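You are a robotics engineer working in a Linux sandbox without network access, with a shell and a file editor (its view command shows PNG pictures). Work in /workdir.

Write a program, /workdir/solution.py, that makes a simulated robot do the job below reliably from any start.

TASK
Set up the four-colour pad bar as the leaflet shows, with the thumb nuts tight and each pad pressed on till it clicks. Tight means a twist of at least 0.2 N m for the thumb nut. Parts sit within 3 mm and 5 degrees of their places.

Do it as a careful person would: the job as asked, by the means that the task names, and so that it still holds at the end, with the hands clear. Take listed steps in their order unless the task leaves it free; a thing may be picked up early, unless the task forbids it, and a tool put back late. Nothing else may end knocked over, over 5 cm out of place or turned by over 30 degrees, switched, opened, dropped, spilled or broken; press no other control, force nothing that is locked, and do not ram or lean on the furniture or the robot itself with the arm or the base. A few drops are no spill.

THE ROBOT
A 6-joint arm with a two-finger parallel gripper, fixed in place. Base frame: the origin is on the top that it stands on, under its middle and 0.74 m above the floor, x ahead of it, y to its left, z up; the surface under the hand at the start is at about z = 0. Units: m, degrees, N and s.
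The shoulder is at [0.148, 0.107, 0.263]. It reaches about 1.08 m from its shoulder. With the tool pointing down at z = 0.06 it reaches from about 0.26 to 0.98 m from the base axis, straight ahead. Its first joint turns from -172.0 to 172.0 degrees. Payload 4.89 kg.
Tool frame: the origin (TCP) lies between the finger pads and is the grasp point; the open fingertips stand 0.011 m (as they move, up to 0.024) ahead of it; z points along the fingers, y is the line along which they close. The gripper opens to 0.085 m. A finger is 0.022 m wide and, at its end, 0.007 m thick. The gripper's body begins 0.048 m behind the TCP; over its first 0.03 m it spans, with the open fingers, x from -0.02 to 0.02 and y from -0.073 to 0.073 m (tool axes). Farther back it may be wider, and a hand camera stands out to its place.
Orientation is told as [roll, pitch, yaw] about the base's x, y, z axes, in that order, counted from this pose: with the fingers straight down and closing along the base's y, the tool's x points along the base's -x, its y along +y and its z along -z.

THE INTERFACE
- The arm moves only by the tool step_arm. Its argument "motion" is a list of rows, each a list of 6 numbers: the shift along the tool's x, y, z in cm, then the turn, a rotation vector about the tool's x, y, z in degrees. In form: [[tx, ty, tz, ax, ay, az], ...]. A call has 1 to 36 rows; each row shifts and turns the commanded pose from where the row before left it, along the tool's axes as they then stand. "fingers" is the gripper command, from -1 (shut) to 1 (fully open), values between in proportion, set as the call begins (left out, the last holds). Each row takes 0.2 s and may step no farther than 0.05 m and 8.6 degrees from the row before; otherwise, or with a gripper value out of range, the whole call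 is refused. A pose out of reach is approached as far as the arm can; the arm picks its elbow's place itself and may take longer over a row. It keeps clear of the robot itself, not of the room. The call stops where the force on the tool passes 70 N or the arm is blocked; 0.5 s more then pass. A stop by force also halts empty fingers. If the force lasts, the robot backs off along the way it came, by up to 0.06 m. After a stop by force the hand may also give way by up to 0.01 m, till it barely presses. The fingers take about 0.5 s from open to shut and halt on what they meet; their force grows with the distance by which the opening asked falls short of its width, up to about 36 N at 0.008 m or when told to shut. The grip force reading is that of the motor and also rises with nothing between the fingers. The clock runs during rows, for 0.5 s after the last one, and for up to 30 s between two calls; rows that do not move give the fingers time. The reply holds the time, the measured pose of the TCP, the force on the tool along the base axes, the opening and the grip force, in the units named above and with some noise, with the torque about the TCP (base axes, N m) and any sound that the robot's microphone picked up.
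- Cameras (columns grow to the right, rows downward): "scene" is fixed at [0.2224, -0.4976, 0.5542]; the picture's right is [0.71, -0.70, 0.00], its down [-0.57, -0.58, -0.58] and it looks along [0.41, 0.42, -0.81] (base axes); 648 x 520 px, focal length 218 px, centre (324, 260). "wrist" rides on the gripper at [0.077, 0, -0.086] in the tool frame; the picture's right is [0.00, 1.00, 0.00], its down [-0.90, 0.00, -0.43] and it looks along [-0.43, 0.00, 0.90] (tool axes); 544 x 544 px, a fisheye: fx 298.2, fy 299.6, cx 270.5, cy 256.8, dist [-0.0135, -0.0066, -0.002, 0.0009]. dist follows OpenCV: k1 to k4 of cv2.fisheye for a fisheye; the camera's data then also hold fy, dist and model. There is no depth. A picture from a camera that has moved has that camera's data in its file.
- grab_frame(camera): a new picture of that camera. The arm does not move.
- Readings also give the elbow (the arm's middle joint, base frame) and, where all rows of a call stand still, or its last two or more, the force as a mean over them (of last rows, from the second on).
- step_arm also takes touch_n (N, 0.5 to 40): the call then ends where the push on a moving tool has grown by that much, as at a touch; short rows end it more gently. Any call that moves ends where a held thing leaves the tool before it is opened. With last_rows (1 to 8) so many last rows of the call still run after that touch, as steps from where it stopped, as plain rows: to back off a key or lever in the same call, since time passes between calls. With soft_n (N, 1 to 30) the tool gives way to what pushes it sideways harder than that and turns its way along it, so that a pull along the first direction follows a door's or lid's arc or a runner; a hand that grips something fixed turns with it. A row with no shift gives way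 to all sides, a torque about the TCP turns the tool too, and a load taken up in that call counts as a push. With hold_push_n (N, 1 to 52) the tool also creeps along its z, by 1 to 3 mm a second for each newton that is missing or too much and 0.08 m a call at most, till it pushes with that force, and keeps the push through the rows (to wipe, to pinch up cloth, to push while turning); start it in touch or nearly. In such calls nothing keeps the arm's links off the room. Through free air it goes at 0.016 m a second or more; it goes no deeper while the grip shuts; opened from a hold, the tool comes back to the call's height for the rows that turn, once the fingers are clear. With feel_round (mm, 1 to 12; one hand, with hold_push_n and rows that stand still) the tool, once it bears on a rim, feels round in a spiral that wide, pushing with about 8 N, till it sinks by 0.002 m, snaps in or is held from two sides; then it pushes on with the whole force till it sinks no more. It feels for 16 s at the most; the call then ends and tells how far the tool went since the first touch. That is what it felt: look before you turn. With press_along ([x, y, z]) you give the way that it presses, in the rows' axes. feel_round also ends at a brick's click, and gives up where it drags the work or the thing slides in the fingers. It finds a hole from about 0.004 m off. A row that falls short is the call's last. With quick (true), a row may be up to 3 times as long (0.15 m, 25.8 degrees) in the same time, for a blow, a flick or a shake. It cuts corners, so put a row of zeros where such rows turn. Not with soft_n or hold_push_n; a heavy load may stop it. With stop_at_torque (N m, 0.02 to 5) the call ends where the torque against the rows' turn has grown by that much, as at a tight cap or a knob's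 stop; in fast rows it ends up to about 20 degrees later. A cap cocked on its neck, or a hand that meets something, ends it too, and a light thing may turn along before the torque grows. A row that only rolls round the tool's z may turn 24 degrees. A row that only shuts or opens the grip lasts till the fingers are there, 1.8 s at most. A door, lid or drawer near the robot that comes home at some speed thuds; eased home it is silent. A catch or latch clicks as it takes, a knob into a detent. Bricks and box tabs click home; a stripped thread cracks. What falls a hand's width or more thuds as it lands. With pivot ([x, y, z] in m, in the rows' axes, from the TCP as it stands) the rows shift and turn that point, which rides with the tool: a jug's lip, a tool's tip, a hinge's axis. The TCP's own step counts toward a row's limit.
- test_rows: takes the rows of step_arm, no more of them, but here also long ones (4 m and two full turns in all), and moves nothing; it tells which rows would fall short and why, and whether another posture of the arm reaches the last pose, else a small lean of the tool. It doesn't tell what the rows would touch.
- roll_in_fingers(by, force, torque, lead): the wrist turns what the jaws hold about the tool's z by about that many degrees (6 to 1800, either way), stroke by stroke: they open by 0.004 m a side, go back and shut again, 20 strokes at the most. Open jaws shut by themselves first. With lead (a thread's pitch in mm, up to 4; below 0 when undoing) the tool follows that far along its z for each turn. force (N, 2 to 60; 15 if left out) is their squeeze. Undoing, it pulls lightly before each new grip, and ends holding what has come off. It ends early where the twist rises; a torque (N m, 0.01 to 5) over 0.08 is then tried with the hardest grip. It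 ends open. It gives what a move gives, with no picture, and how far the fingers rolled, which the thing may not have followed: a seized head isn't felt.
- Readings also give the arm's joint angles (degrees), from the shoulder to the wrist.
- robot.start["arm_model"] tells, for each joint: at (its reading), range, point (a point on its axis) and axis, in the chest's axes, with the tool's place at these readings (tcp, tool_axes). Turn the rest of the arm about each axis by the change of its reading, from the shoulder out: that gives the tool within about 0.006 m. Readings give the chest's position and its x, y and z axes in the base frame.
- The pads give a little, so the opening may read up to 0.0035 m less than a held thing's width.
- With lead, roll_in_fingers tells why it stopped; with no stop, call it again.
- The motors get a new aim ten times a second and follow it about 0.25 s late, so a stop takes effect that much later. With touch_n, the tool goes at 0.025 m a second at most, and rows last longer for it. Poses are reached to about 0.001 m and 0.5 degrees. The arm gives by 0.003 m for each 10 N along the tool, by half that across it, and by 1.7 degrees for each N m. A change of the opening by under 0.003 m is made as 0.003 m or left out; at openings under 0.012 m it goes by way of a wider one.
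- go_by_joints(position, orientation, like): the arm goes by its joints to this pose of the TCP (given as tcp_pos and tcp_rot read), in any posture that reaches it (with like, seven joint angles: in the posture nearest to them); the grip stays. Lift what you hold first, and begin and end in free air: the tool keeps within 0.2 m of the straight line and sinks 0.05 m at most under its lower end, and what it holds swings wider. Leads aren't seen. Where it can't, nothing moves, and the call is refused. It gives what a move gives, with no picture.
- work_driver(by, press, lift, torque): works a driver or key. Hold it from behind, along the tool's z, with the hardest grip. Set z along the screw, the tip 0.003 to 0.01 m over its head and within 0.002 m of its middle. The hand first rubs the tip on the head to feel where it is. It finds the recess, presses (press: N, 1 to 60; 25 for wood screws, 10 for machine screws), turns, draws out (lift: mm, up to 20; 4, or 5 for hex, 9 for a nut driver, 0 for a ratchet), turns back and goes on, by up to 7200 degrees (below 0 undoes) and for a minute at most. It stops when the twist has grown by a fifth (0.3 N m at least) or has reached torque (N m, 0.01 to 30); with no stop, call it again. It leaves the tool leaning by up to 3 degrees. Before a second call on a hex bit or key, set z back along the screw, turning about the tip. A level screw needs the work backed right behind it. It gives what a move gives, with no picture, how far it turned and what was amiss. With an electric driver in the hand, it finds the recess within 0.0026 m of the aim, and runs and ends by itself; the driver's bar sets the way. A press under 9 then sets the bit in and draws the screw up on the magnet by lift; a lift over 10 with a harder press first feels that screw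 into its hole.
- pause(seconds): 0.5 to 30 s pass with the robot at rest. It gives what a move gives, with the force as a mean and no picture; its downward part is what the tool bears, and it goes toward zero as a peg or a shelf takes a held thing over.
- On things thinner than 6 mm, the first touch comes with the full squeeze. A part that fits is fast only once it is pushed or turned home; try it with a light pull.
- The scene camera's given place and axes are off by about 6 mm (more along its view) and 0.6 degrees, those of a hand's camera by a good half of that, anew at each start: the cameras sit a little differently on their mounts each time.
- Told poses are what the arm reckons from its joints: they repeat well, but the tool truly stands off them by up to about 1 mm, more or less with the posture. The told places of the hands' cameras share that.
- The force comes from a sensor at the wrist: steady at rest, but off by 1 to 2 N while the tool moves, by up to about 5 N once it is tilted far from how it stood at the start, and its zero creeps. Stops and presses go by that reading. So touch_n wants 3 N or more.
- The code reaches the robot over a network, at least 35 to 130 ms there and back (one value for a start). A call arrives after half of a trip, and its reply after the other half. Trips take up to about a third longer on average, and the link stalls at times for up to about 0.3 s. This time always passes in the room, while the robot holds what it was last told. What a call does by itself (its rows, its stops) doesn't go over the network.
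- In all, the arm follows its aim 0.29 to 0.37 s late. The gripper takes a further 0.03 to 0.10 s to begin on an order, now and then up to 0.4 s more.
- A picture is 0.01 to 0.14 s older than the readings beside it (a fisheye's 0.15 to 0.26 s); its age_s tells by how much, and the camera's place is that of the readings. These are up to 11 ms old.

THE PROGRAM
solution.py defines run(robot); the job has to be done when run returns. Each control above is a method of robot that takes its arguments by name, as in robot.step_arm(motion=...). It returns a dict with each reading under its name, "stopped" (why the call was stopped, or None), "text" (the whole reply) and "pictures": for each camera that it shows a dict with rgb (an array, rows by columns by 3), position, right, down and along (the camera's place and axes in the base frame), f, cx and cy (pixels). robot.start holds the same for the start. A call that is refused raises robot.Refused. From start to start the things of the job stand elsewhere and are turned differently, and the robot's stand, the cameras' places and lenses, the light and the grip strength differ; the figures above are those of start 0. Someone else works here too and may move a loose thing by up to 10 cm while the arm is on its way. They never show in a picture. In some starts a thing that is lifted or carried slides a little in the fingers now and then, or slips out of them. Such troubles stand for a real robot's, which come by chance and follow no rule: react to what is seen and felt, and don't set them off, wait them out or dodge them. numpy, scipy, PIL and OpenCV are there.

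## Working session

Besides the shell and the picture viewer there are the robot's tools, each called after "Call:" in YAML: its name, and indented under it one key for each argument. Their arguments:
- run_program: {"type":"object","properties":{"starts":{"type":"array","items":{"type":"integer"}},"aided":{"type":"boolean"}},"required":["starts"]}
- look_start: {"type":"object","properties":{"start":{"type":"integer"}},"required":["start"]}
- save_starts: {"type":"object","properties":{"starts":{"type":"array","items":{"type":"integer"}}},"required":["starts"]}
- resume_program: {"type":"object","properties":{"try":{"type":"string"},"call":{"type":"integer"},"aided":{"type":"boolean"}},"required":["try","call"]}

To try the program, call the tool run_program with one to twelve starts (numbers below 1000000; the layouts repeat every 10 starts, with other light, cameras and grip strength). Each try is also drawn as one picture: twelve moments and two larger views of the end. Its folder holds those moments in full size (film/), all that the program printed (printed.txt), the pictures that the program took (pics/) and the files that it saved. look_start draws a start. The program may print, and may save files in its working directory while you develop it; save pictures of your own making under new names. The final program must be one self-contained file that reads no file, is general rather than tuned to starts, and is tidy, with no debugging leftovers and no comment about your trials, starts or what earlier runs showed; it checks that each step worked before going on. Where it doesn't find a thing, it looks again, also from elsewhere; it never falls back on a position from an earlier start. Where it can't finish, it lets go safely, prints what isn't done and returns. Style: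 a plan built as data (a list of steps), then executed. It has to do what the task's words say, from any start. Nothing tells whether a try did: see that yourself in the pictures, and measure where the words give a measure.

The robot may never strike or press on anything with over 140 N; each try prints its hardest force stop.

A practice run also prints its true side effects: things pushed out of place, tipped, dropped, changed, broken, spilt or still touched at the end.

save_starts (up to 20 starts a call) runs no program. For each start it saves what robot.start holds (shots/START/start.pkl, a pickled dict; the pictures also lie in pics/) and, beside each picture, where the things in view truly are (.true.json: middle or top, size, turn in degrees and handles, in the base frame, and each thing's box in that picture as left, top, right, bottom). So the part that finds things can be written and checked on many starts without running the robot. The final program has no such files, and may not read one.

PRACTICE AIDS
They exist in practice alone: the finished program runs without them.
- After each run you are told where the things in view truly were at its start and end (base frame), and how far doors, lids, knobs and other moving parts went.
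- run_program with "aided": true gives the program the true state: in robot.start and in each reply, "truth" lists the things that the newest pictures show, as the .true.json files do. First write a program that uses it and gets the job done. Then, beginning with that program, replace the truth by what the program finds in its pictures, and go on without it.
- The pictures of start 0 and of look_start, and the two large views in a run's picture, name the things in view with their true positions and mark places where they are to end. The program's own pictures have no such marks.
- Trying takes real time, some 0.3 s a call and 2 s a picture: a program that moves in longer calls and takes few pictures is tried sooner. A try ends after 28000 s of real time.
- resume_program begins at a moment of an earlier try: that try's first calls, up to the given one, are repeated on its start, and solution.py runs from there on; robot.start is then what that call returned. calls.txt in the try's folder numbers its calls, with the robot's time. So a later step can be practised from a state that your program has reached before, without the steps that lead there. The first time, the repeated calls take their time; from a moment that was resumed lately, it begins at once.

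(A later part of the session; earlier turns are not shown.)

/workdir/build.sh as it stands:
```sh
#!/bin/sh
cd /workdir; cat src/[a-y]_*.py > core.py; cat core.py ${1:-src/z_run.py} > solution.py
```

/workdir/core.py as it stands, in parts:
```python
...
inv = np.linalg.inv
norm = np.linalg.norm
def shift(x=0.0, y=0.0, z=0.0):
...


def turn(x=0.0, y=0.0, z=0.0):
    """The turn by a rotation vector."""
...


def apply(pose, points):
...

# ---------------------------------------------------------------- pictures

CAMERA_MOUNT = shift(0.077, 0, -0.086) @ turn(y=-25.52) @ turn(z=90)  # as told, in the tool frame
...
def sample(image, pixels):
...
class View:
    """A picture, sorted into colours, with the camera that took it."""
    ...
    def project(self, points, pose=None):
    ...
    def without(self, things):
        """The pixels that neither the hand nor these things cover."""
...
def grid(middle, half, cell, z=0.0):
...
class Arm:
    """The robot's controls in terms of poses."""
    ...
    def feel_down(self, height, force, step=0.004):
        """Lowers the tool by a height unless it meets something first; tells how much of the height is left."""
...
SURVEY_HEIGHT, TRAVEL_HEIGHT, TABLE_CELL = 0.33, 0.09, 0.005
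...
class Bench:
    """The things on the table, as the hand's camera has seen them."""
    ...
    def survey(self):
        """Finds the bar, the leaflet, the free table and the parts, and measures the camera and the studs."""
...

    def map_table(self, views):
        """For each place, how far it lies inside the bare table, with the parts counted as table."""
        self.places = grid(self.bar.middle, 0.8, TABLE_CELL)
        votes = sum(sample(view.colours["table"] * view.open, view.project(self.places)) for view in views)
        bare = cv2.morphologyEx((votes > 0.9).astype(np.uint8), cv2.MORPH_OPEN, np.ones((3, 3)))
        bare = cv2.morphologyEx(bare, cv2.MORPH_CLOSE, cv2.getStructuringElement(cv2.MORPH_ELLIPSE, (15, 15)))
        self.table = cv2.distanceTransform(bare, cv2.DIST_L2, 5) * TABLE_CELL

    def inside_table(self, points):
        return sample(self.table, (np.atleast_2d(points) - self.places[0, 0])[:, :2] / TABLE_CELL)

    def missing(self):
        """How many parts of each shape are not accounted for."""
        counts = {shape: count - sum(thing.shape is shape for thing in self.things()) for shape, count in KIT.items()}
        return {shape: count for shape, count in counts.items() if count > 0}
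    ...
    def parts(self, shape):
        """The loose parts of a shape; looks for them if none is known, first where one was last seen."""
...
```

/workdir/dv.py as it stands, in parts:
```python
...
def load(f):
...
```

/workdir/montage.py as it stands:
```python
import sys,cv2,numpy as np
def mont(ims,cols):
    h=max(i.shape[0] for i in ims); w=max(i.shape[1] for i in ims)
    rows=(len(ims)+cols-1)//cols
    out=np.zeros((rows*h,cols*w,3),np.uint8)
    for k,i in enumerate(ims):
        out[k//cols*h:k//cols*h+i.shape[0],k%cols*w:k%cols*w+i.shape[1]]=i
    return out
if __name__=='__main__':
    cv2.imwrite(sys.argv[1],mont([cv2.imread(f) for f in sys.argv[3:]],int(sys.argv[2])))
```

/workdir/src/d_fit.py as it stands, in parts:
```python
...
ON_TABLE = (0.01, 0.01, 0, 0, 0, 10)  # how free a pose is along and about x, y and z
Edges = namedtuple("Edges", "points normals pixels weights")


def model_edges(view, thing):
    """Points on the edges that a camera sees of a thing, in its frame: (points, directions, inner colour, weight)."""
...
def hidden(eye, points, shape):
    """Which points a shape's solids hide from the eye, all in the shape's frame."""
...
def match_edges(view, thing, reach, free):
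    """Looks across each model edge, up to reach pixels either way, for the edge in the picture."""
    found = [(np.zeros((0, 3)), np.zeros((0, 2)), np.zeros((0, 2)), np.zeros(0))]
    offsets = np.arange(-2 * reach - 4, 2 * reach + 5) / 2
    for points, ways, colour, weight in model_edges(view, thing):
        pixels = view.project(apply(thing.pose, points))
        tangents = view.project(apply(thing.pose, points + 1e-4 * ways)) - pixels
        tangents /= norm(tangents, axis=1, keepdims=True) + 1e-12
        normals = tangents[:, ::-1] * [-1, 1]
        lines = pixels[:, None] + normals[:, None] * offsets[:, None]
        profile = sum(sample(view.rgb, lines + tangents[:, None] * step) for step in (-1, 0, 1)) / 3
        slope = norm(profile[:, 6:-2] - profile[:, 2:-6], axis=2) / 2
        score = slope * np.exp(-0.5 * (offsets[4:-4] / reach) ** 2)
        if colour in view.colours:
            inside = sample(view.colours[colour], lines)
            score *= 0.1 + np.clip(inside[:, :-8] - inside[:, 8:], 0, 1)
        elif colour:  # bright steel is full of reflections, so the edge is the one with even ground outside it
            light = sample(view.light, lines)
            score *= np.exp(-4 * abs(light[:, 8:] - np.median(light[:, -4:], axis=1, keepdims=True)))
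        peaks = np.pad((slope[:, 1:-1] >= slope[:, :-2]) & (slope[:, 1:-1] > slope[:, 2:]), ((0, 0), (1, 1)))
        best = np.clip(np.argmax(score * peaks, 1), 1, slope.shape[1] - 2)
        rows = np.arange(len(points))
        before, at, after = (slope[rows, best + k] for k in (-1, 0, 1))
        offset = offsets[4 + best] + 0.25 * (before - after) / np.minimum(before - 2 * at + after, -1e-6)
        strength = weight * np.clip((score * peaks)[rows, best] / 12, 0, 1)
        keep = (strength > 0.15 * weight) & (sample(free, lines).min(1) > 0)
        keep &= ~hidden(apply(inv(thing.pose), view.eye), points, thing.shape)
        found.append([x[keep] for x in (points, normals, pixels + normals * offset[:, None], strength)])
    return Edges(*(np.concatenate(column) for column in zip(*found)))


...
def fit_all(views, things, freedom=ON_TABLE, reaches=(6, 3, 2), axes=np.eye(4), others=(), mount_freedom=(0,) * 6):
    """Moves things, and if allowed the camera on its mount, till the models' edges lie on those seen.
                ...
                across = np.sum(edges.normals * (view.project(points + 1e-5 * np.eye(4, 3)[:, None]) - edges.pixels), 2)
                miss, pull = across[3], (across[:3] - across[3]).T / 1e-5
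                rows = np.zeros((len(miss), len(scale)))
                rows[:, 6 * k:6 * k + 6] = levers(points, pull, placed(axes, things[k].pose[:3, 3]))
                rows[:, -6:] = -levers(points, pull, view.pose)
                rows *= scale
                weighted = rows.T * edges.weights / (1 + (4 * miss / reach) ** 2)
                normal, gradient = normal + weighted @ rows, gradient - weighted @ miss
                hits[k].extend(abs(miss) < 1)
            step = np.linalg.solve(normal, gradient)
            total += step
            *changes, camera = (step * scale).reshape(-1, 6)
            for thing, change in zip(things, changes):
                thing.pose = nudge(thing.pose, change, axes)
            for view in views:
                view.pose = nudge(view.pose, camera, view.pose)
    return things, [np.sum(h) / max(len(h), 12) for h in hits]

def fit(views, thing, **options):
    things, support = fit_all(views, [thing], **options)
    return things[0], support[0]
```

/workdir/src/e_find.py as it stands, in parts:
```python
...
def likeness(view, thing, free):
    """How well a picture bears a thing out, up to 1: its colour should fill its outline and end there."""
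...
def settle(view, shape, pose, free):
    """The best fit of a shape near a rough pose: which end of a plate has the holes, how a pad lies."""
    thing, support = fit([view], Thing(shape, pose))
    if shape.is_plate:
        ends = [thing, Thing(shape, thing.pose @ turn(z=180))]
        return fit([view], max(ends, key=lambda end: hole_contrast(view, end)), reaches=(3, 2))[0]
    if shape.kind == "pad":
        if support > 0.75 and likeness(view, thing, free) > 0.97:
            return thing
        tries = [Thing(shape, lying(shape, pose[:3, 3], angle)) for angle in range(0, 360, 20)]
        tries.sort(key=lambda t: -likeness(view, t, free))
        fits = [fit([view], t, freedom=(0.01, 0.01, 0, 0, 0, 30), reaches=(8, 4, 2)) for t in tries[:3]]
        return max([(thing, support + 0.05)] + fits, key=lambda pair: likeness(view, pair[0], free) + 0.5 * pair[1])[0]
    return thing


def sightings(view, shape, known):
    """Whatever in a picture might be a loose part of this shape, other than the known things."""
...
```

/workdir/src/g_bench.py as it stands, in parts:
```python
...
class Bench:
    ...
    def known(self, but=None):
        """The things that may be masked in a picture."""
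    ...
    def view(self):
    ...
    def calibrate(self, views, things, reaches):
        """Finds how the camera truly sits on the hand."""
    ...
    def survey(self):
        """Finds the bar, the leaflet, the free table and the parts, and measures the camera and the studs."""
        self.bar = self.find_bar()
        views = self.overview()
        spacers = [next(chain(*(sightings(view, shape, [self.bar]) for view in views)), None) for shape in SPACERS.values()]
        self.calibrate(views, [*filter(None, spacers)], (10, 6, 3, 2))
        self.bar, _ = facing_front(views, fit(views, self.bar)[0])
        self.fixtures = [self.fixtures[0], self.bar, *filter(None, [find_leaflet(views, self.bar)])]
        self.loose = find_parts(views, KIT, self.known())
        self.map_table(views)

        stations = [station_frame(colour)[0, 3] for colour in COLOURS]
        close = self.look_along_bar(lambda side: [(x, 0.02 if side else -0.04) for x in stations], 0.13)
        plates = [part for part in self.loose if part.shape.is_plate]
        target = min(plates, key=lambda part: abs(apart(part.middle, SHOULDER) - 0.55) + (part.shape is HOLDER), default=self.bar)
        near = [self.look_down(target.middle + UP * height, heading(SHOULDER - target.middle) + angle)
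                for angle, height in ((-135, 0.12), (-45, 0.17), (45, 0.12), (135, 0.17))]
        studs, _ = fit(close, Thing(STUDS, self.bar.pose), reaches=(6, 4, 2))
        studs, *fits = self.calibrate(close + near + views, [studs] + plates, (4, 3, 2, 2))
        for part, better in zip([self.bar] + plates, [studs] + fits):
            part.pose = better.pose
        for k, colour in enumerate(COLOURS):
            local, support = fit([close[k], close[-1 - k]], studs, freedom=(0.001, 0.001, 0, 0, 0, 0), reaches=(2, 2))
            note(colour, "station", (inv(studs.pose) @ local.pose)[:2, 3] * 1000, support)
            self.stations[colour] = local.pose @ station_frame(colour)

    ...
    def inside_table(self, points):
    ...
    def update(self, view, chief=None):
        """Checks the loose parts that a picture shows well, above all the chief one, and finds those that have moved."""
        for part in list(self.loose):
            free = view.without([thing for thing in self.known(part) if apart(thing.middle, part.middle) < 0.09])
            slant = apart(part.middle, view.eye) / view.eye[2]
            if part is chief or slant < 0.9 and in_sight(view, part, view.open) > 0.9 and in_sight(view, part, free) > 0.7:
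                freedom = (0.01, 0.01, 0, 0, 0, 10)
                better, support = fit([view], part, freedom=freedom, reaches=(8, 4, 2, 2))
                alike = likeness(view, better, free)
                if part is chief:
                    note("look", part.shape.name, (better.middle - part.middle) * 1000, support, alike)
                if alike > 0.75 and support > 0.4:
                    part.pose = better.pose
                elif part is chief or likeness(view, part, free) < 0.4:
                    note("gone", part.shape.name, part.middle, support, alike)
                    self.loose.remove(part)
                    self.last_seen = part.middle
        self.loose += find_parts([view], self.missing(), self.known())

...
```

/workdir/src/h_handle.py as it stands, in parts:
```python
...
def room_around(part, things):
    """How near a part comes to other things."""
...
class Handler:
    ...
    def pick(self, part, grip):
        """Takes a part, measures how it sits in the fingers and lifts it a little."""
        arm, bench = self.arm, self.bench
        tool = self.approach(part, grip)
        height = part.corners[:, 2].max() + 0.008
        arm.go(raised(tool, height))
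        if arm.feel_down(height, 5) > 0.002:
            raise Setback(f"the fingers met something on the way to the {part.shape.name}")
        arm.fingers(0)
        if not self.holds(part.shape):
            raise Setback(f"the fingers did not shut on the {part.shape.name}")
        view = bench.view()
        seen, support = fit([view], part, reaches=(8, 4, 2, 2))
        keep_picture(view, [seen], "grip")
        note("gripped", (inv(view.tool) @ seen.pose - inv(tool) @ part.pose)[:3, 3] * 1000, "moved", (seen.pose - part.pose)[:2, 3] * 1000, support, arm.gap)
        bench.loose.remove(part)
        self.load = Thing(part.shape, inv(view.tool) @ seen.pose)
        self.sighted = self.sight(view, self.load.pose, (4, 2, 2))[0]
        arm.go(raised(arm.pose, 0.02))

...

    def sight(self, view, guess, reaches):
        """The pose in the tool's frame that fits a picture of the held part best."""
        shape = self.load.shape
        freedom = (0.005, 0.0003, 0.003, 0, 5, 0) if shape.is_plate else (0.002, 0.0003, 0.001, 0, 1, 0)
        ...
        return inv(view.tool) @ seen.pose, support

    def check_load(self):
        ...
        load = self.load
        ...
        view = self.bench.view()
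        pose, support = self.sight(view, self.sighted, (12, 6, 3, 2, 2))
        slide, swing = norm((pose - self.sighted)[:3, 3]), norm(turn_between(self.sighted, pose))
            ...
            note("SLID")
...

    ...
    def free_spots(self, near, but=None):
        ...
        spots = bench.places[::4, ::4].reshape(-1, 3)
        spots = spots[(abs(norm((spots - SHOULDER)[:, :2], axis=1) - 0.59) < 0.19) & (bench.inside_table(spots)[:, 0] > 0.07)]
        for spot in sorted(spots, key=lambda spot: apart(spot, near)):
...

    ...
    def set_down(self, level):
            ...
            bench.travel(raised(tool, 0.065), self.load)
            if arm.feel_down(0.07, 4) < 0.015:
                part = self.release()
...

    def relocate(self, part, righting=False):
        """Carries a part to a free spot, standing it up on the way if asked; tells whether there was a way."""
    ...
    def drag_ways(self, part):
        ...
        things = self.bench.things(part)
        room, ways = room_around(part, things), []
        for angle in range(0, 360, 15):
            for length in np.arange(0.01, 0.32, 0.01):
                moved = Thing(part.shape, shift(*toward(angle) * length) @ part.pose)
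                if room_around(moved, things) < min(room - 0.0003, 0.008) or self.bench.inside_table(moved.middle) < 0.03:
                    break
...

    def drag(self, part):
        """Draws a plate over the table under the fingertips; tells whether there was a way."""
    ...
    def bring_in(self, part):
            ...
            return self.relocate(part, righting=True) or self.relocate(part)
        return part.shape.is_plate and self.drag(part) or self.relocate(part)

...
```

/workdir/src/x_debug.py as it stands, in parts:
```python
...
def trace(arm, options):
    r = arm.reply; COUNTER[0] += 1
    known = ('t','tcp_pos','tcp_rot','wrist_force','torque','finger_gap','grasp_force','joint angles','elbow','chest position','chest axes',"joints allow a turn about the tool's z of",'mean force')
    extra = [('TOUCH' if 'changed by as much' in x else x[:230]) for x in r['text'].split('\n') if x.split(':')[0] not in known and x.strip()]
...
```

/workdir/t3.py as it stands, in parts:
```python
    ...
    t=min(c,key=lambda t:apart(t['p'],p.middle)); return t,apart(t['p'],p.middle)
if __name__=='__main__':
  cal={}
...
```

```bash
cd /workdir && python - <<'E'
p='src/d_fit.py'; s=open(p).read()
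s=s.replace('''Edges = namedtuple("Edges", "points normals pixels weights")''','''Edges = namedtuple("Edges", "points normals pixels weights")
FAR_REACH = 8  # pixels; beyond it only an edge between two colours can be told from others''')
s=s.replace('''    for points, ways, colour, weight in model_edges(view, thing):
        pixels''','''    for points, ways, colour, weight in model_edges(view, thing):
        if reach > FAR_REACH and colour not in view.colours:
            continue
        pixels''')
s=s.replace('''        strength = weight * np.clip((score * peaks)[rows, best] / 12, 0, 1)
        keep = (strength > 0.15 * weight) & (sample(free, lines).min(1) > 0)
        keep &= ~hidden(apply(inv(thing.pose), view.eye), points, thing.shape)
        found.append([x[keep] for x in (points, normals, pixels + normals * offset[:, None], strength)])
''','''        strength = np.clip((score * peaks)[rows, best] / 12, 0, 1)
        weights = weight * strength * (strength > 0.15)
        shown = (sample(free, lines).min(1) > 0) & ~hidden(apply(inv(thing.pose), view.eye), points, thing.shape)
        found.append([x[shown] for x in (points, normals, pixels + normals * np.clip(offset, -reach, reach)[:, None], weights)])
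''')
s=s.replace("hits[k].extend(abs(miss) < 1)","hits[k].extend((abs(miss) < 1) & (edges.weights > 0))")
s=s.replace('''def fit(views, thing, **options):
    things, support = fit_all(views, [thing], **options)
''','''def fit(views, thing, reaches=None, **options):
    """Fits one thing; unless told otherwise, it may lie about a centimetre off."""
    widest = 0.011 * views[0].focal[0] / norm(thing.middle - views[0].eye)
    things, support = fit_all(views, [thing], reaches=reaches or [*np.geomspace(widest, 2, 4).round().astype(int), 2], **options)
''')
open(p,'w').write(s)
p='src/e_find.py'; s=open(p).read()
s=s.replace("fit([view], t, freedom=(0.01, 0.01, 0, 0, 0, 30), reaches=(8, 4, 2))","fit([view], t, freedom=(0.01, 0.01, 0, 0, 0, 30))")
open(p,'w').write(s)
p='src/g_bench.py'; s=open(p).read()
s=s.replace('''                freedom = (0.01, 0.01, 0, 0, 0, 10)
                better, support = fit([view], part, freedom=freedom, reaches=(8, 4, 2, 2))
''','''                better, support = fit([view], part)
''')
s=s.replace("fit(views, self.bar)[0])","fit(views, self.bar, (6, 3, 2))[0])")
s=s.replace("self.calibrate(views, [*filter(None, spacers)], (10, 6, 3, 2))","self.calibrate(views, [*filter(None, spacers)], (8, 6, 3, 2))")
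open(p,'w').write(s)
p='src/h_handle.py'; s=open(p).read()
s=s.replace("seen, support = fit([view], part, reaches=(8, 4, 2, 2))","seen, support = fit([view], part)")
s=s.replace("self.sight(view, self.sighted, (12, 6, 3, 2, 2))","self.sight(view, self.sighted)")
s=s.replace("def sight(self, view, guess, reaches):","def sight(self, view, guess, reaches=None):")
s=s.replace("bench.inside_table(spots)[:, 0]","bench.inside_table(spots).ravel()")
open(p,'w').write(s)
E
./build.sh; cat > u1.py <<'E'
from dv import *
ims=[]
for f in sorted(glob.glob('runs/011_start*/k*_grip.pkl')+glob.glob('runs/011_start*/k*_look.pkl')):
    v,(t,)=load(f)
    b,s=fit([v],t); print(f,(b.pose-t.pose)[:2,3]*1000,round(s,2),round(likeness(v,b,v.open),2), [round(x,2) for x in (fit([v],t,(2,2))[1],likeness(v,t,v.open))])
    if 'look' in f:
        for p in sightings(v,t.shape,[]):
            b,s=fit([v],p); print('   found',p.middle*1000,(b.pose-p.pose)[:2,3]*1000,s,likeness(v,p,v.open))
E
python u1.py
```

```text
runs/011_start0/k024_grip.pkl [-0. -0.] 0.98 0.99 [np.float64(0.98), np.float32(0.99)]
runs/011_start0/k031_look.pkl [-18.63  -1.3 ] 0.1 -0.02 [np.float64(0.06), np.float32(-0.02)]
   found [ 197.34 -398.06   10.  ] [-0.  0.] 1.0 1.0
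runs/011_start0/k037_grip.pkl [ 2.07 -6.8 ] 0.98 1.0 [np.float64(0.41), np.float32(0.69)]
runs/011_start2/k021_look.pkl [-1.2  10.53] 0.13 0.03 [np.float64(0.11), np.float32(-0.13)]
   found [ 324.48 -119.65    4.  ] [ 0. -0.] 0.9547038327526133 0.9955157
runs/011_start2/k027_grip.pkl [-0.  0.] 1.0 0.99 [np.float64(1.0), np.float32(0.99)]
runs/011_start2/k037_grip.pkl [-0. -0.] 1.0 1.0 [np.float64(1.0), np.float32(1.0)]
runs/011_start2/k058_grip.pkl [ 0.24 -6.38] 1.0 1.0 [np.float64(0.3), np.float32(0.67)]
```

```bash
cd /workdir && python - <<'E'
p='src/g_bench.py'; s=open(p).read()
old=s[s.index("    def map_table"):s.index("    def inside_table")]
new='''    def map_table(self, views):
        """For each place, how far it lies inside the table that is bare but for the bar and the parts."""
        self.places = grid(self.bar.middle, 0.8, TABLE_CELL)
        votes = sum(sample(view.colours["table"] * view.open, view.project(self.places)) for view in views)
        bare = cv2.medianBlur((votes > 0.9).astype(np.uint8), 3)
        for thing in [self.bar] + self.loose:
            outline = cv2.convexHull(self.cells(thing.corners).round().astype(np.int32))
            cv2.polylines(cv2.fillConvexPoly(bare, outline, 1), [outline], True, 1, 7)
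        self.table = cv2.distanceTransform(bare, cv2.DIST_L2, 5) * TABLE_CELL

    def cells(self, points):
        return (np.atleast_2d(points) - self.places[0, 0])[:, :2] / TABLE_CELL

'''
s=s.replace(old,new)
s=s.replace("return sample(self.table, (np.atleast_2d(points) - self.places[0, 0])[:, :2] / TABLE_CELL)","return sample(self.table, self.cells(points))")
open(p,'w').write(s)
E
./build.sh; cat > replay.py <<'E'
from core import *
import core, json, glob, time
from PIL import Image
def picture(f):
    d=json.load(open(f)); d['rgb']=np.array(Image.open(f[:-4]+'png').convert('RGB')); return d
class Fake:
    def __init__(s,run):
        fs=[f for f in sorted(glob.glob(f'runs/{run}/pics/*_wrist.json')) if 'true' not in f]
        s.fs=fs[1:]; w=picture(fs[0]); s.pose=View(w,CAMERA_MOUNT).tool; s.gap=.085
        s.start=s.reply(); s.start['pictures']=dict(wrist=w,scene=picture(f'runs/{run}/pics/000_scene.json'))
    def reply(s):
        return dict(t=0,tcp_pos=s.pose[:3,3],tcp_rot=Rotation.from_matrix((s.pose@turn(y=180))[:3,:3]).as_euler('xyz',degrees=True),finger_gap=s.gap,wrist_force=[0,0,0],text='',stopped=None)
    def step_arm(s,motion,**k):
        for r in motion: s.pose=s.pose@shift(*np.array(r[:3])/100)@turn(*r[3:])
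        return s.reply()
    def grab_frame(s,camera): return dict(pictures=dict(wrist=picture(s.fs.pop(0))))
    def test_rows(s,motion): return ''
def surveyed(run):
    a=Arm(Fake(run)); b=Bench(a); b.survey(); return b
def draw(b,extra=()):
    im=cv2.cvtColor(np.clip(b.table*2500+(b.table>0)*60,0,255).astype(np.uint8),cv2.COLOR_GRAY2BGR); im=cv2.resize(im,None,fx=2,fy=2)
    for t in b.things()+list(extra): cv2.polylines(im,[cv2.convexHull((b.cells(t.corners)*2).round().astype(np.int32))],True,(0,0,255),1)
    return im[::-1].copy()
if __name__=='__main__':
    import sys; from montage import mont
    cv2.imwrite('v/a.png',mont([draw(surveyed(r)) for r in sys.argv[1:]],3))
E
python replay.py 011_start0 011_start2 009_start12 2>&1 | tail -30
```

```text
  . bar marks 0.571
  . mount [-0.71  4.7  -0.76] [-0.1   0.05  0.11] [0.89 0.9  0.93 0.93]
  . mount [-0.14  4.37 -0.03] [-0.18  0.08  0.07] [0.87 0.92 0.94 0.94 0.93 0.94 0.9  0.89 0.93]
  . green station [0.11 0.17] 0.898
  . red station [-0.1  -0.02] 0.886
  . blue station [-0.05  0.07] 0.891
  . yellow station [-0.08 -0.14] 0.855
  . bar marks 0.628
  . mount [-2.1   1.41 -1.92] [0.13 0.06 0.17] [0.95 0.99 0.94 0.95]
  . mount [-1.8   0.5  -1.21] [0.09 0.13 0.19] [0.9  0.95 0.97 0.97 0.98 0.99 0.96 0.97 0.98]
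  . green station [ 0.12 -0.02] 0.925
  . red station [-0.06  0.12] 0.914
  . blue station [-0.01 -0.04] 0.925
  . yellow station [-0.04 -0.18] 0.906
  . bar marks 0.78
  . mount [-3.16  3.77  0.72] [ 0.27 -0.22 -0.03] [0.97 0.99 0.94 0.94]
  . mount [-2.35  3.3  -0.05] [ 0.19 -0.15 -0.11] [0.92 0.94 0.99 0.96 0.98 0.95 0.98 0.95 0.96]
  . green station [ 0.1 -0. ] 0.939
  . red station [-0.14  0.16] 0.928
  . blue station [ 0.   -0.11] 0.938
  . yellow station [ 0.08 -0.04] 0.933
```

View /workdir/v/a.png

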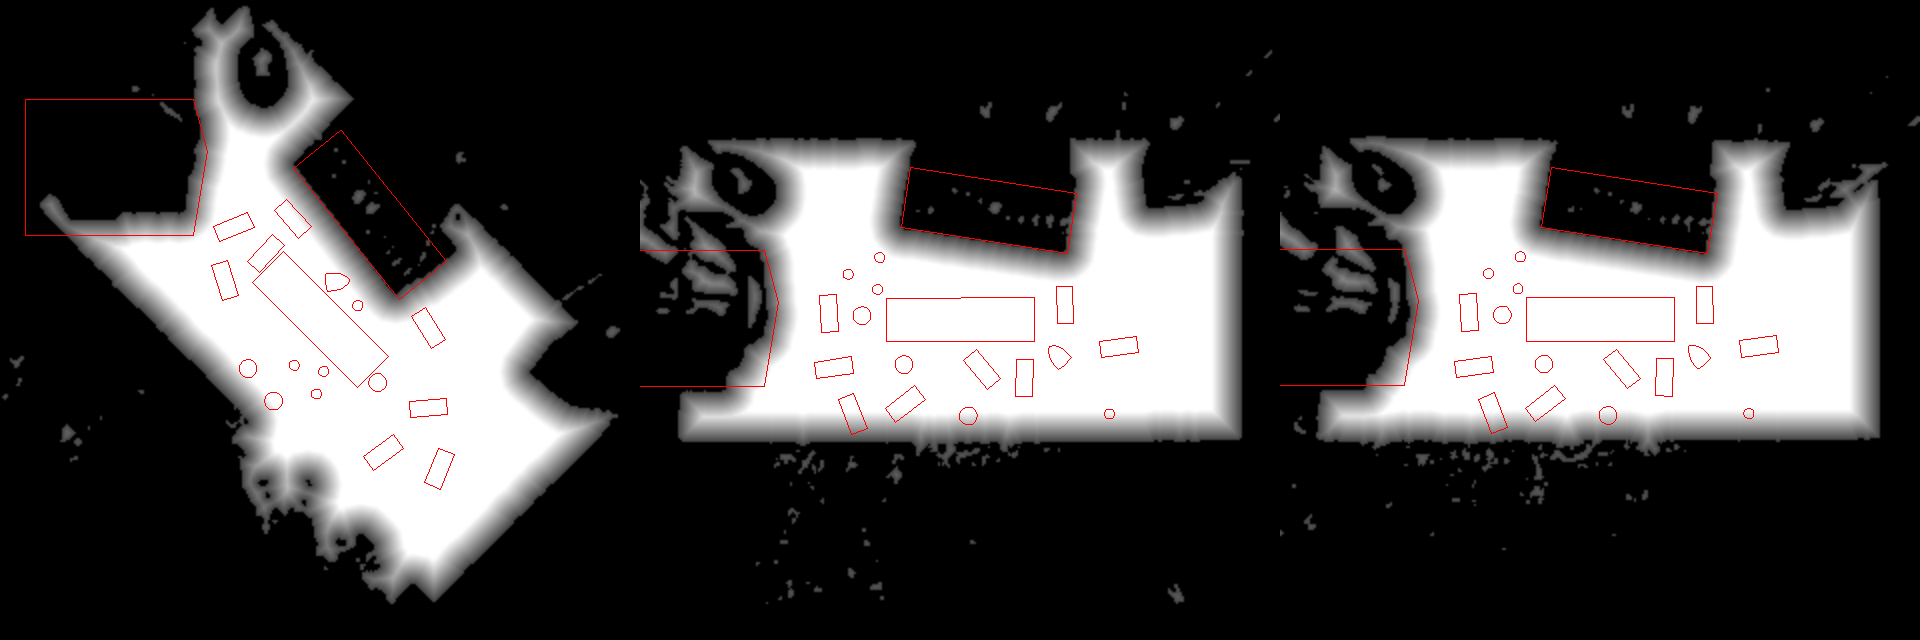

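```bash
cd /workdir && cat > u2.py <<'E'
from replay import *
from montage import mont
ims=[]
for f in sorted(glob.glob('runs/011_start0/pics/*_wrist.json'))[2:8]:
    v=View(picture(f),CAMERA_MOUNT); im=v.rgb.astype(np.uint8)[:,:,::-1].copy(); m=(v.colours['table']*v.open)>0
    im[m&(v.light<-.5)]=(0,0,255); ims.append(im)
cv2.imwrite('v/a.png',mont(ims,3))
E
python u2.py
```

```text
(no output)
```

View /workdir/v/a.png

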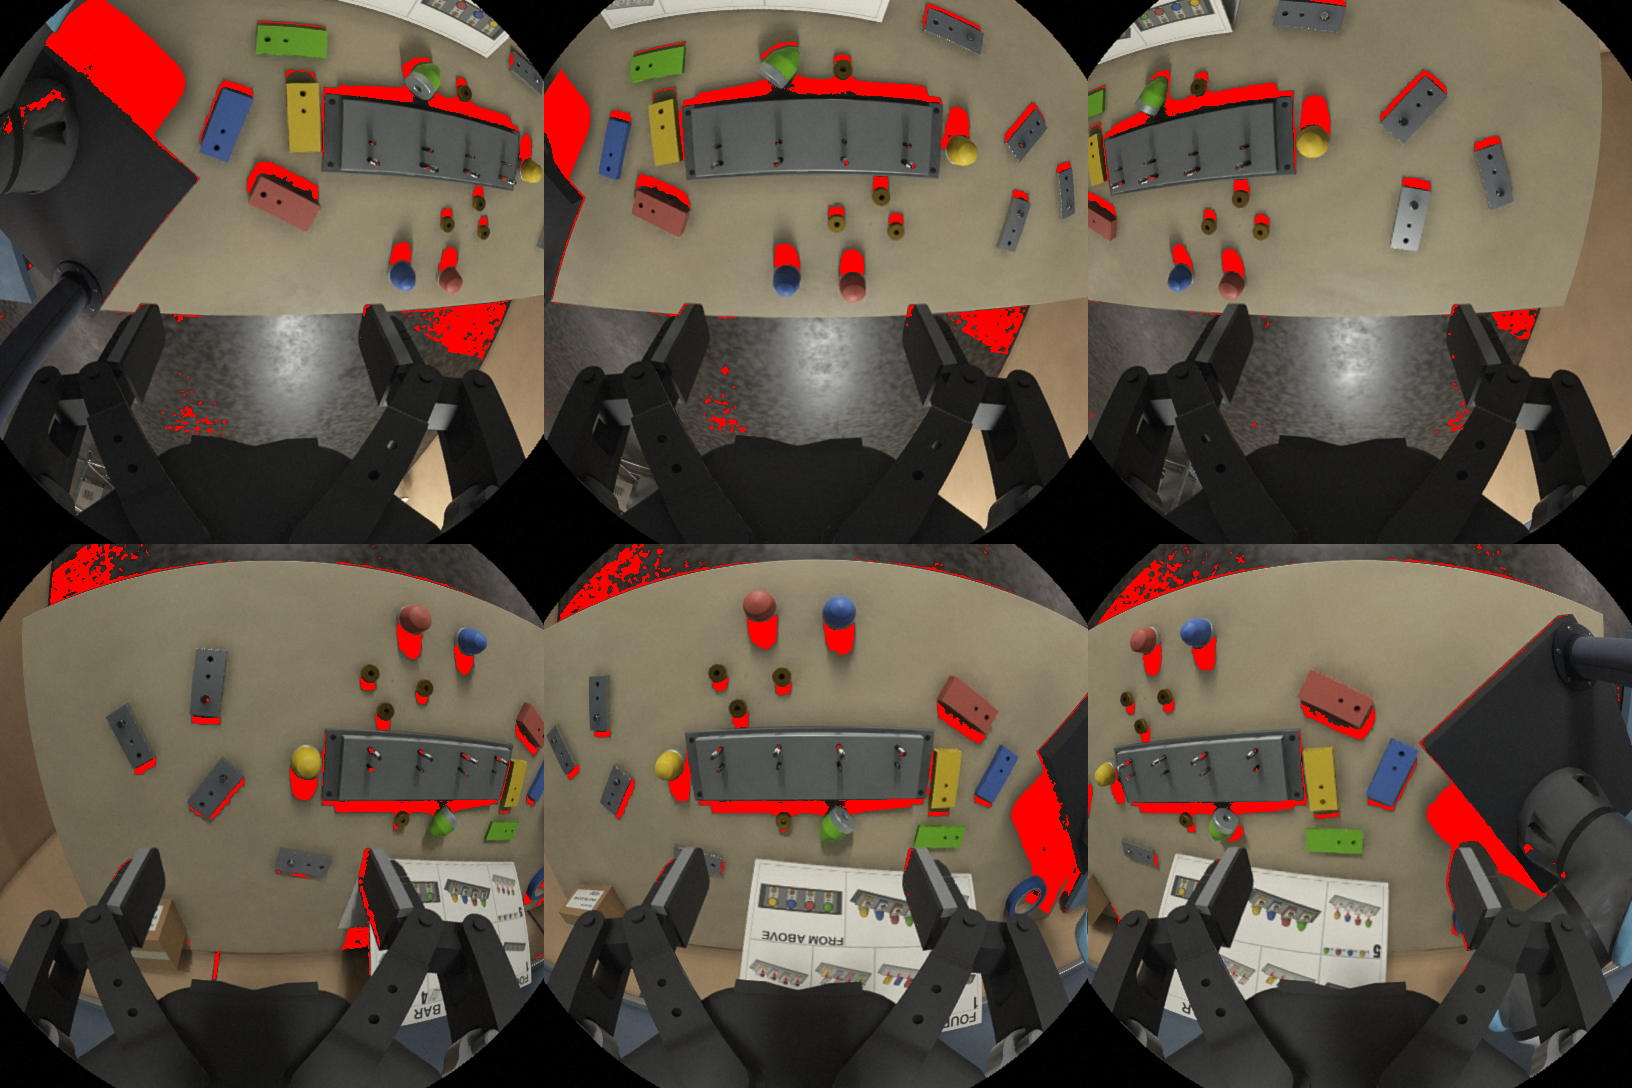

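```bash
cd /workdir && python - <<'E'
p='src/g_bench.py'; s=open(p).read()
s=s.replace('''        votes = sum(sample(view.colours["table"] * view.open, view.project(self.places)) for view in views)
        bare = cv2.medianBlur((votes > 0.9).astype(np.uint8), 3)
''','''        votes = sum(sample((view.colours["table"] - 0.6) * view.without(self.known()), view.project(self.places)) for view in views)
        bare = cv2.medianBlur((votes > 0).astype(np.uint8), 5)
''')
open(p,'w').write(s)
p='src/h_handle.py'; s=open(p).read()
s=s.replace("if arm.feel_down(0.07, 4) < 0.015:","if 0.001 < arm.feel_down(0.073, 4) < 0.016:")
s=s.replace("return part.shape.is_plate and self.drag(part) or self.relocate(part)","return self.relocate(part) or part.shape.is_plate and self.drag(part)")
s=s.replace("self.bench.inside_table(moved.middle) < 0.03","self.bench.inside_table(moved.middle) < inside")
s=s.replace("        room, ways = room_around(part, things), []\n","        room, inside, ways = room_around(part, things), min(self.bench.inside_table(part.middle) - 0.005, 0.06), []\n")
open(p,'w').write(s)
p='src/x_debug.py'; s=open(p).read()
s=s.replace("""'mean force')""","""'mean force','force stops so far','stops so far')""").replace("x[:230]","x[:300]")
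open(p,'w').write(s)
E
./build.sh; python replay.py 011_start0 011_start2 009_start12 >/dev/null
```

```text
(no output)
```

View /workdir/v/a.png

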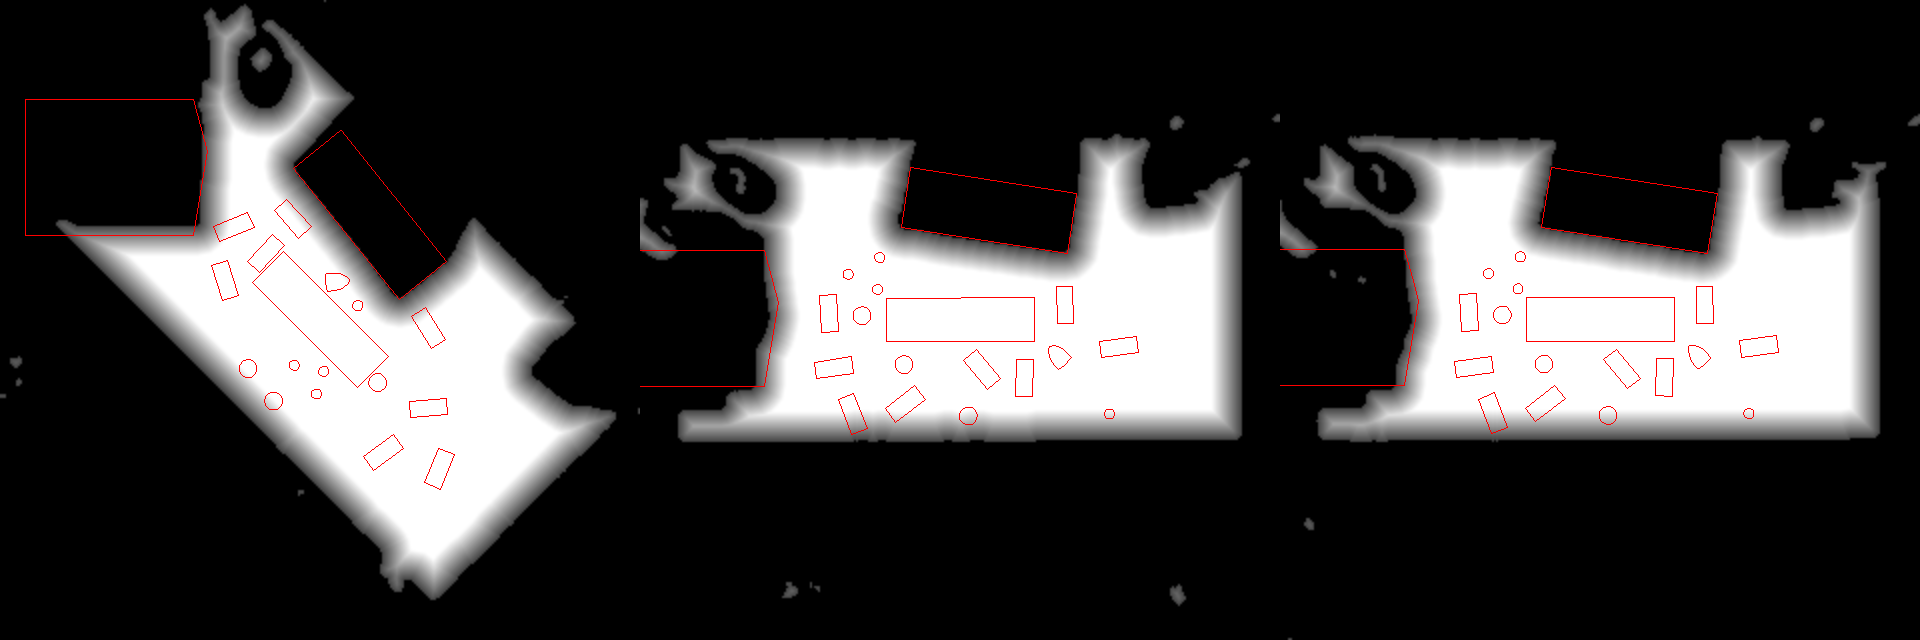

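Call:
run_program:
  starts: [2,0]

```text
start 2: the program ran to its end; ended at 1266 s after 350 calls; force stops 0; side effects: none; picture: runs/012_start2/film.png
truly, at the start (base frame, m): spacer block middle [0.284, -0.164, 0.004], turned -82.0 degrees; pad holder middle [0.76, -0.189, 0.009], turned 179.0 degrees; spacer block middle [0.462, -0.255, 0.01], turned -52.0 degrees; pad holder middle [0.861, -0.008, 0.009], turned -179.0 degrees; spacer block middle [0.272, -0.028, 0.006], turned 3.0 degrees; pad holder middle [0.654, -0.168, 0.009], turned 39.0 degrees; spacer block middle [0.331, -0.28, 0.008], turned 21.0 degrees; pad holder middle [0.996, -0.112, 0.009], turned -82.0 degrees; thumb nut middle [0.398, 0.112, 0.007], turned -20.0 degrees; silicone pad middle [0.841, -0.132, 0.02], turned 132.0 degrees; thumb nut middle [0.319, 0.069, 0.007], turned -91.0 degrees; silicone pad middle [0.459, -0.157, 0.022], turned 166.0 degrees; thumb nut middle [0.393, 0.031, 0.007], turned -155.0 degrees; silicone pad middle [0.354, -0.034, 0.026], turned 157.0 degrees; thumb nut middle [0.973, -0.28, 0.007], turned 105.0 degrees; silicone pad middle [0.619, -0.285, 0.024], turned 44.0 degrees
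truly, at the end (base frame, m): spacer block middle [0.477, -0.044, 0.028], turned 0.0 degrees; pad holder middle [0.477, -0.044, 0.041], turned 0.0 degrees; spacer block middle [0.56, -0.044, 0.034], turned 0.0 degrees; pad holder middle [0.559, -0.044, 0.053], turned 0.0 degrees; spacer block middle [0.641, -0.045, 0.03], turned -1.0 degrees; pad holder middle [0.641, -0.045, 0.045], turned -1.0 degrees; spacer block middle [0.724, -0.044, 0.032], turned 0.0 degrees; pad holder middle [0.724, -0.044, 0.049], turned 0.0 degrees; thumb nut middle [0.559, -0.077, 0.06], turned -140.0 degrees; silicone pad middle [0.839, -0.132, 0.02], turned -158.0 degrees; thumb nut middle [0.641, -0.077, 0.053], turned -106.0 degrees; silicone pad middle [0.459, -0.157, 0.022], turned 166.0 degrees; thumb nut middle [0.477, -0.077, 0.048], turned 112.0 degrees; silicone pad middle [0.354, -0.034, 0.026], turned 157.0 degrees; thumb nut middle [0.723, -0.077, 0.056], turned 23.0 degrees; silicone pad middle [0.619, -0.285, 0.024], turned 44.0 degrees
 0.1 {} fingers rolled: 900.0 strokes: 6
    t996 [0.6412, -0.0767, 0.0699] F [-0.09  0.01 -0.53] T [-0.02, -0.03, 0.0] gap 0.0363 0.1 {} fingers rolled: 106.0 strokes: 4 stopped: the twist at the wrist rose to the torque asked for
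  . sank 8.7 the twist at the wrist rose to the torque asked for
  . == nut yellow 997.2
  . RELOCATE nut [ 0.97 -0.28  0.01] False tilt 160.0 1.638
  . agree [ 0.23  1.91 -0.07] [-0.3  -0.1  -0.01]
  . look nut [-0.38 -0.35 -0.  ] 0.955 1.0
  . gripped [-0.35  0.12 -0.16] moved [0.58 0.32] 0.966 0.026
    t1018 [0.7961, -0.2413, 0.0275] F [0.4 0.  1.6] T [-0.01, 0.01, 0.02] gap 0.026 35.5 {'touch_n': 4} TOUCH
  . look nut [-0.34  0.45 -0.  ] 0.981 1.0
  . gripped [-0.85  0.17  0.  ] moved [ 0.36 -0.18] 0.908 0.026
  . in hand [-0.1  -0.04  0.09] [-0.04 -0.07 -0.  ] 0.977 0.026
    t1038 [0.7234, -0.0756, 0.0831] F [-0.2 -0.3  0.6] T [-0.01, 0.02, 0.01] gap 0.026 35.9 {'touch_n': 4} TOUCH
  . left 7.579 of 15.0 off [ 0.15 -0.47] [ 0.15 -0.15  0.  ] [-0.2 -0.3  0.6]
    t1100 [0.7234, -0.0767, 0.0785] F [-0.73  0.16 -0.12] T [-0.04, -0.07, 0.0] gap 0.0389 0.0 {} fingers rolled: 980.0 strokes: 6
    t1161 [0.7237, -0.0768, 0.0761] F [-0.72 -0.11 -0.5 ] T [-0.01, -0.09, -0.01] gap 0.0384 0.0 {} fingers rolled: 900.0 strokes: 6
    t1197 [0.7231, -0.0769, 0.0753] F [-1.08  0.19  0.18] T [-0.08, -0.15, 0.0] gap 0.0393 0.1 {} fingers rolled: 311.0 strokes: 4 stopped: the twist at the wrist rose to the torque asked for
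  . sank 7.8 the twist at the wrist rose to the torque asked for
  . == green pad green 1199.2
  . RELOCATE green pad [ 0.84 -0.13  0.02] True tilt 158.0 0.375
  . look green pad [ 0.04 -0.08  0.  ] 0.836 1.0
SETBACK the fingers did not shut on the green pad
  . == green pad green 1213.6
  . RELOCATE green pad [ 0.84 -0.13  0.02] True tilt 158.0 0.376
  . look green pad [-1.98 -1.42  0.  ] 0.8 1.0
SETBACK the fingers did not shut on the green pad
  . == green pad green 1226.4
  . RELOCATE green pad [ 0.84 -0.13  0.02] True tilt 158.0 0.378
  . look green pad [0.12 0.26 0.  ] 0.741 1.0
SETBACK the fingers did not shut on the green pad
  . == green pad green 1238.9
  . RELOCATE green pad [ 0.84 -0.13  0.02] True tilt 163.0 0.708
  . look green pad [0.12 0.54 0.  ] 0.796 1.0
SETBACK the fingers did not shut on the green pad
  . == green pad green 1251.5
  . RELOCATE green pad [ 0.84 -0.13  0.02] True tilt 163.0 0.707
  . look green pad [-0.31  0.17  0.  ] 0.762 1.0
SETBACK the fingers did not shut on the green pad
NOT DONE

start 0: the program ran to its end; ended at 1272 s after 333 calls; force stops 0; side effects: none; picture: runs/012_start0/film.png
truly, at the start (base frame, m): spacer block middle [0.359, -0.168, 0.004], turned -139.0 degrees; pad holder middle [0.586, -0.753, 0.009], turned -54.0 degrees; spacer block middle [0.19, -0.323, 0.01], turned -162.0 degrees; pad holder middle [0.698, -0.443, 0.009], turned -148.0 degrees; spacer block middle [0.212, -0.19, 0.006], turned -68.0 degrees; pad holder middle [0.725, -0.794, 0.009], turned 158.0 degrees; spacer block middle [0.292, -0.256, 0.008], turned 138.0 degrees; pad holder middle [0.698, -0.642, 0.009], turned 94.0 degrees; thumb nut middle [0.363, -0.535, 0.007], turned -11.0 degrees; silicone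 pad middle [0.472, -0.325, 0.02], turned 4.0 degrees; thumb nut middle [0.522, -0.386, 0.007], turned 141.0 degrees; silicone pad middle [0.311, -0.625, 0.022], turned -145.0 degrees; thumb nut middle [0.418, -0.607, 0.007], turned 137.0 degrees; silicone pad middle [0.247, -0.544, 0.026], turned -43.0 degrees; thumb nut middle [0.436, -0.551, 0.007], turned 36.0 degrees; silicone pad middle [0.571, -0.578, 0.024], turned 42.0 degrees
truly, at the end (base frame, m): spacer block middle [0.341, -0.334, 0.028], turned -47.0 degrees; pad holder middle [0.457, -0.45, 0.045], turned -45.0 degrees; spacer block middle [0.399, -0.392, 0.034], turned -47.0 degrees; pad holder middle [0.341, -0.334, 0.041], turned -47.0 degrees; spacer block middle [0.457, -0.45, 0.03], turned -45.0 degrees; pad holder middle [0.516, -0.508, 0.049], turned -47.0 degrees; spacer block middle [0.515, -0.508, 0.032], turned -47.0 degrees; pad holder middle [0.399, -0.392, 0.053], turned -47.0 degrees; thumb nut middle [0.318, -0.356, 0.048], turned -81.0 degrees; silicone pad middle [0.474, -0.323, 0.02], turned 74.0 degrees; thumb nut middle [0.434, -0.472, 0.052], turned 87.0 degrees; silicone pad middle [0.311, -0.625, 0.022], turned -145.0 degrees; thumb nut middle [0.376, -0.414, 0.06], turned 51.0 degrees; silicone pad middle [0.247, -0.544, 0.026], turned -43.0 degrees; thumb nut middle [0.492, -0.53, 0.056], turned 23.0 degrees; silicone pad middle [0.571, -0.578, 0.024], turned 42.0 degrees
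 4} TOUCH
  . left 7.435 of 15.0 off [ 0.2  -0.43] [-0.26  0.04 -0.19] [-0.8 -1.1  0.7]
    t924 [0.4344, -0.4725, 0.0764] F [-0.35 -0.89  0.45] T [0.17, -0.06, -0.04] gap 0.036 0.0 {} fingers rolled: 980.0 strokes: 6
    t986 [0.4343, -0.4726, 0.0735] F [-0.98 -0.6  -0.12] T [0.1, -0.14, -0.04] gap 0.036 0.0 {} fingers rolled: 900.0 strokes: 6
    t1022 [0.4345, -0.4726, 0.0719] F [-1.11 -0.94  0.14] T [0.14, -0.15, -0.05] gap 0.0364 0.1 {} fingers rolled: 290.0 strokes: 4 stopped: the twist at the wrist rose to the torque asked for
  . sank 7.3 the twist at the wrist rose to the torque asked for
  . == nut yellow 1023.5
  . look nut [-0.33 -0.07 -0.  ] 0.941 1.0
  . gripped [-0.59  0.04 -0.16] moved [-0.7  -0.38] 0.976 0.025
  . in hand [-0.44 -0.01  0.43] [-0.15  0.24 -0.  ] 0.988 0.025
  . SLID
    t1040 [0.4926, -0.5303, 0.083] F [-0.7 -1.1  1.1] T [0.11, -0.1, -0.04] gap 0.0239 35.8 {'touch_n': 4} TOUCH
  . left 7.202 of 15.0 off [-0.08 -0.42] [ 0.15 -0.4  -0.09] [-0.7 -1.1  1.1]
    t1103 [0.4924, -0.5305, 0.0788] F [-0.72 -1.46  0.17] T [0.21, -0.12, -0.04] gap 0.0367 0.1 {} fingers rolled: 980.0 strokes: 6
    t1166 [0.4921, -0.5303, 0.0753] F [ 0.3  -0.53  0.95] T [0.08, 0.09, -0.04] gap 0.036 0.2 {} fingers rolled: 900.0 strokes: 6
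    t1202 [0.4922, -0.531, 0.0742] F [-0.29 -1.42 -0.08] T [0.17, -0.02, -0.05] gap 0.0364 0.1 {} fingers rolled: 257.0 strokes: 4 stopped: the twist at the wrist rose to the torque asked for
  . sank 8.8 the twist at the wrist rose to the torque asked for
  . == green pad green 1203.9
  . RELOCATE green pad [ 0.47 -0.33  0.02] True tilt 158.0 0.627
  . look green pad [ 0.06 -0.32  0.  ] 0.919 0.999
SETBACK the fingers did not shut on the green pad
  . == green pad green 1219.8
  . RELOCATE green pad [ 0.47 -0.33  0.02] True tilt 158.0 0.627
  . look green pad [0.24 2.7  0.  ] 0.932 0.999
SETBACK the fingers did not shut on the green pad
  . == green pad green 1232.1
  . RELOCATE green pad [ 0.47 -0.32  0.02] True tilt 158.0 0.644
  . look green pad [-0.3   0.85  0.  ] 0.892 1.0
SETBACK the fingers did not shut on the green pad
  . == green pad green 1244.8
  . RELOCATE green pad [ 0.47 -0.32  0.02] True tilt 158.0 0.702
  . look green pad [ 0.28 -0.39  0.  ] 0.913 1.0
SETBACK the fingers did not shut on the green pad
  . == green pad green 1257.6
  . RELOCATE green pad [ 0.47 -0.32  0.02] True tilt 158.0 0.759
  . look green pad [ 0.78 -0.05  0.  ] 0.913 1.0
SETBACK the fingers did not shut on the green pad
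NOT DONE
```

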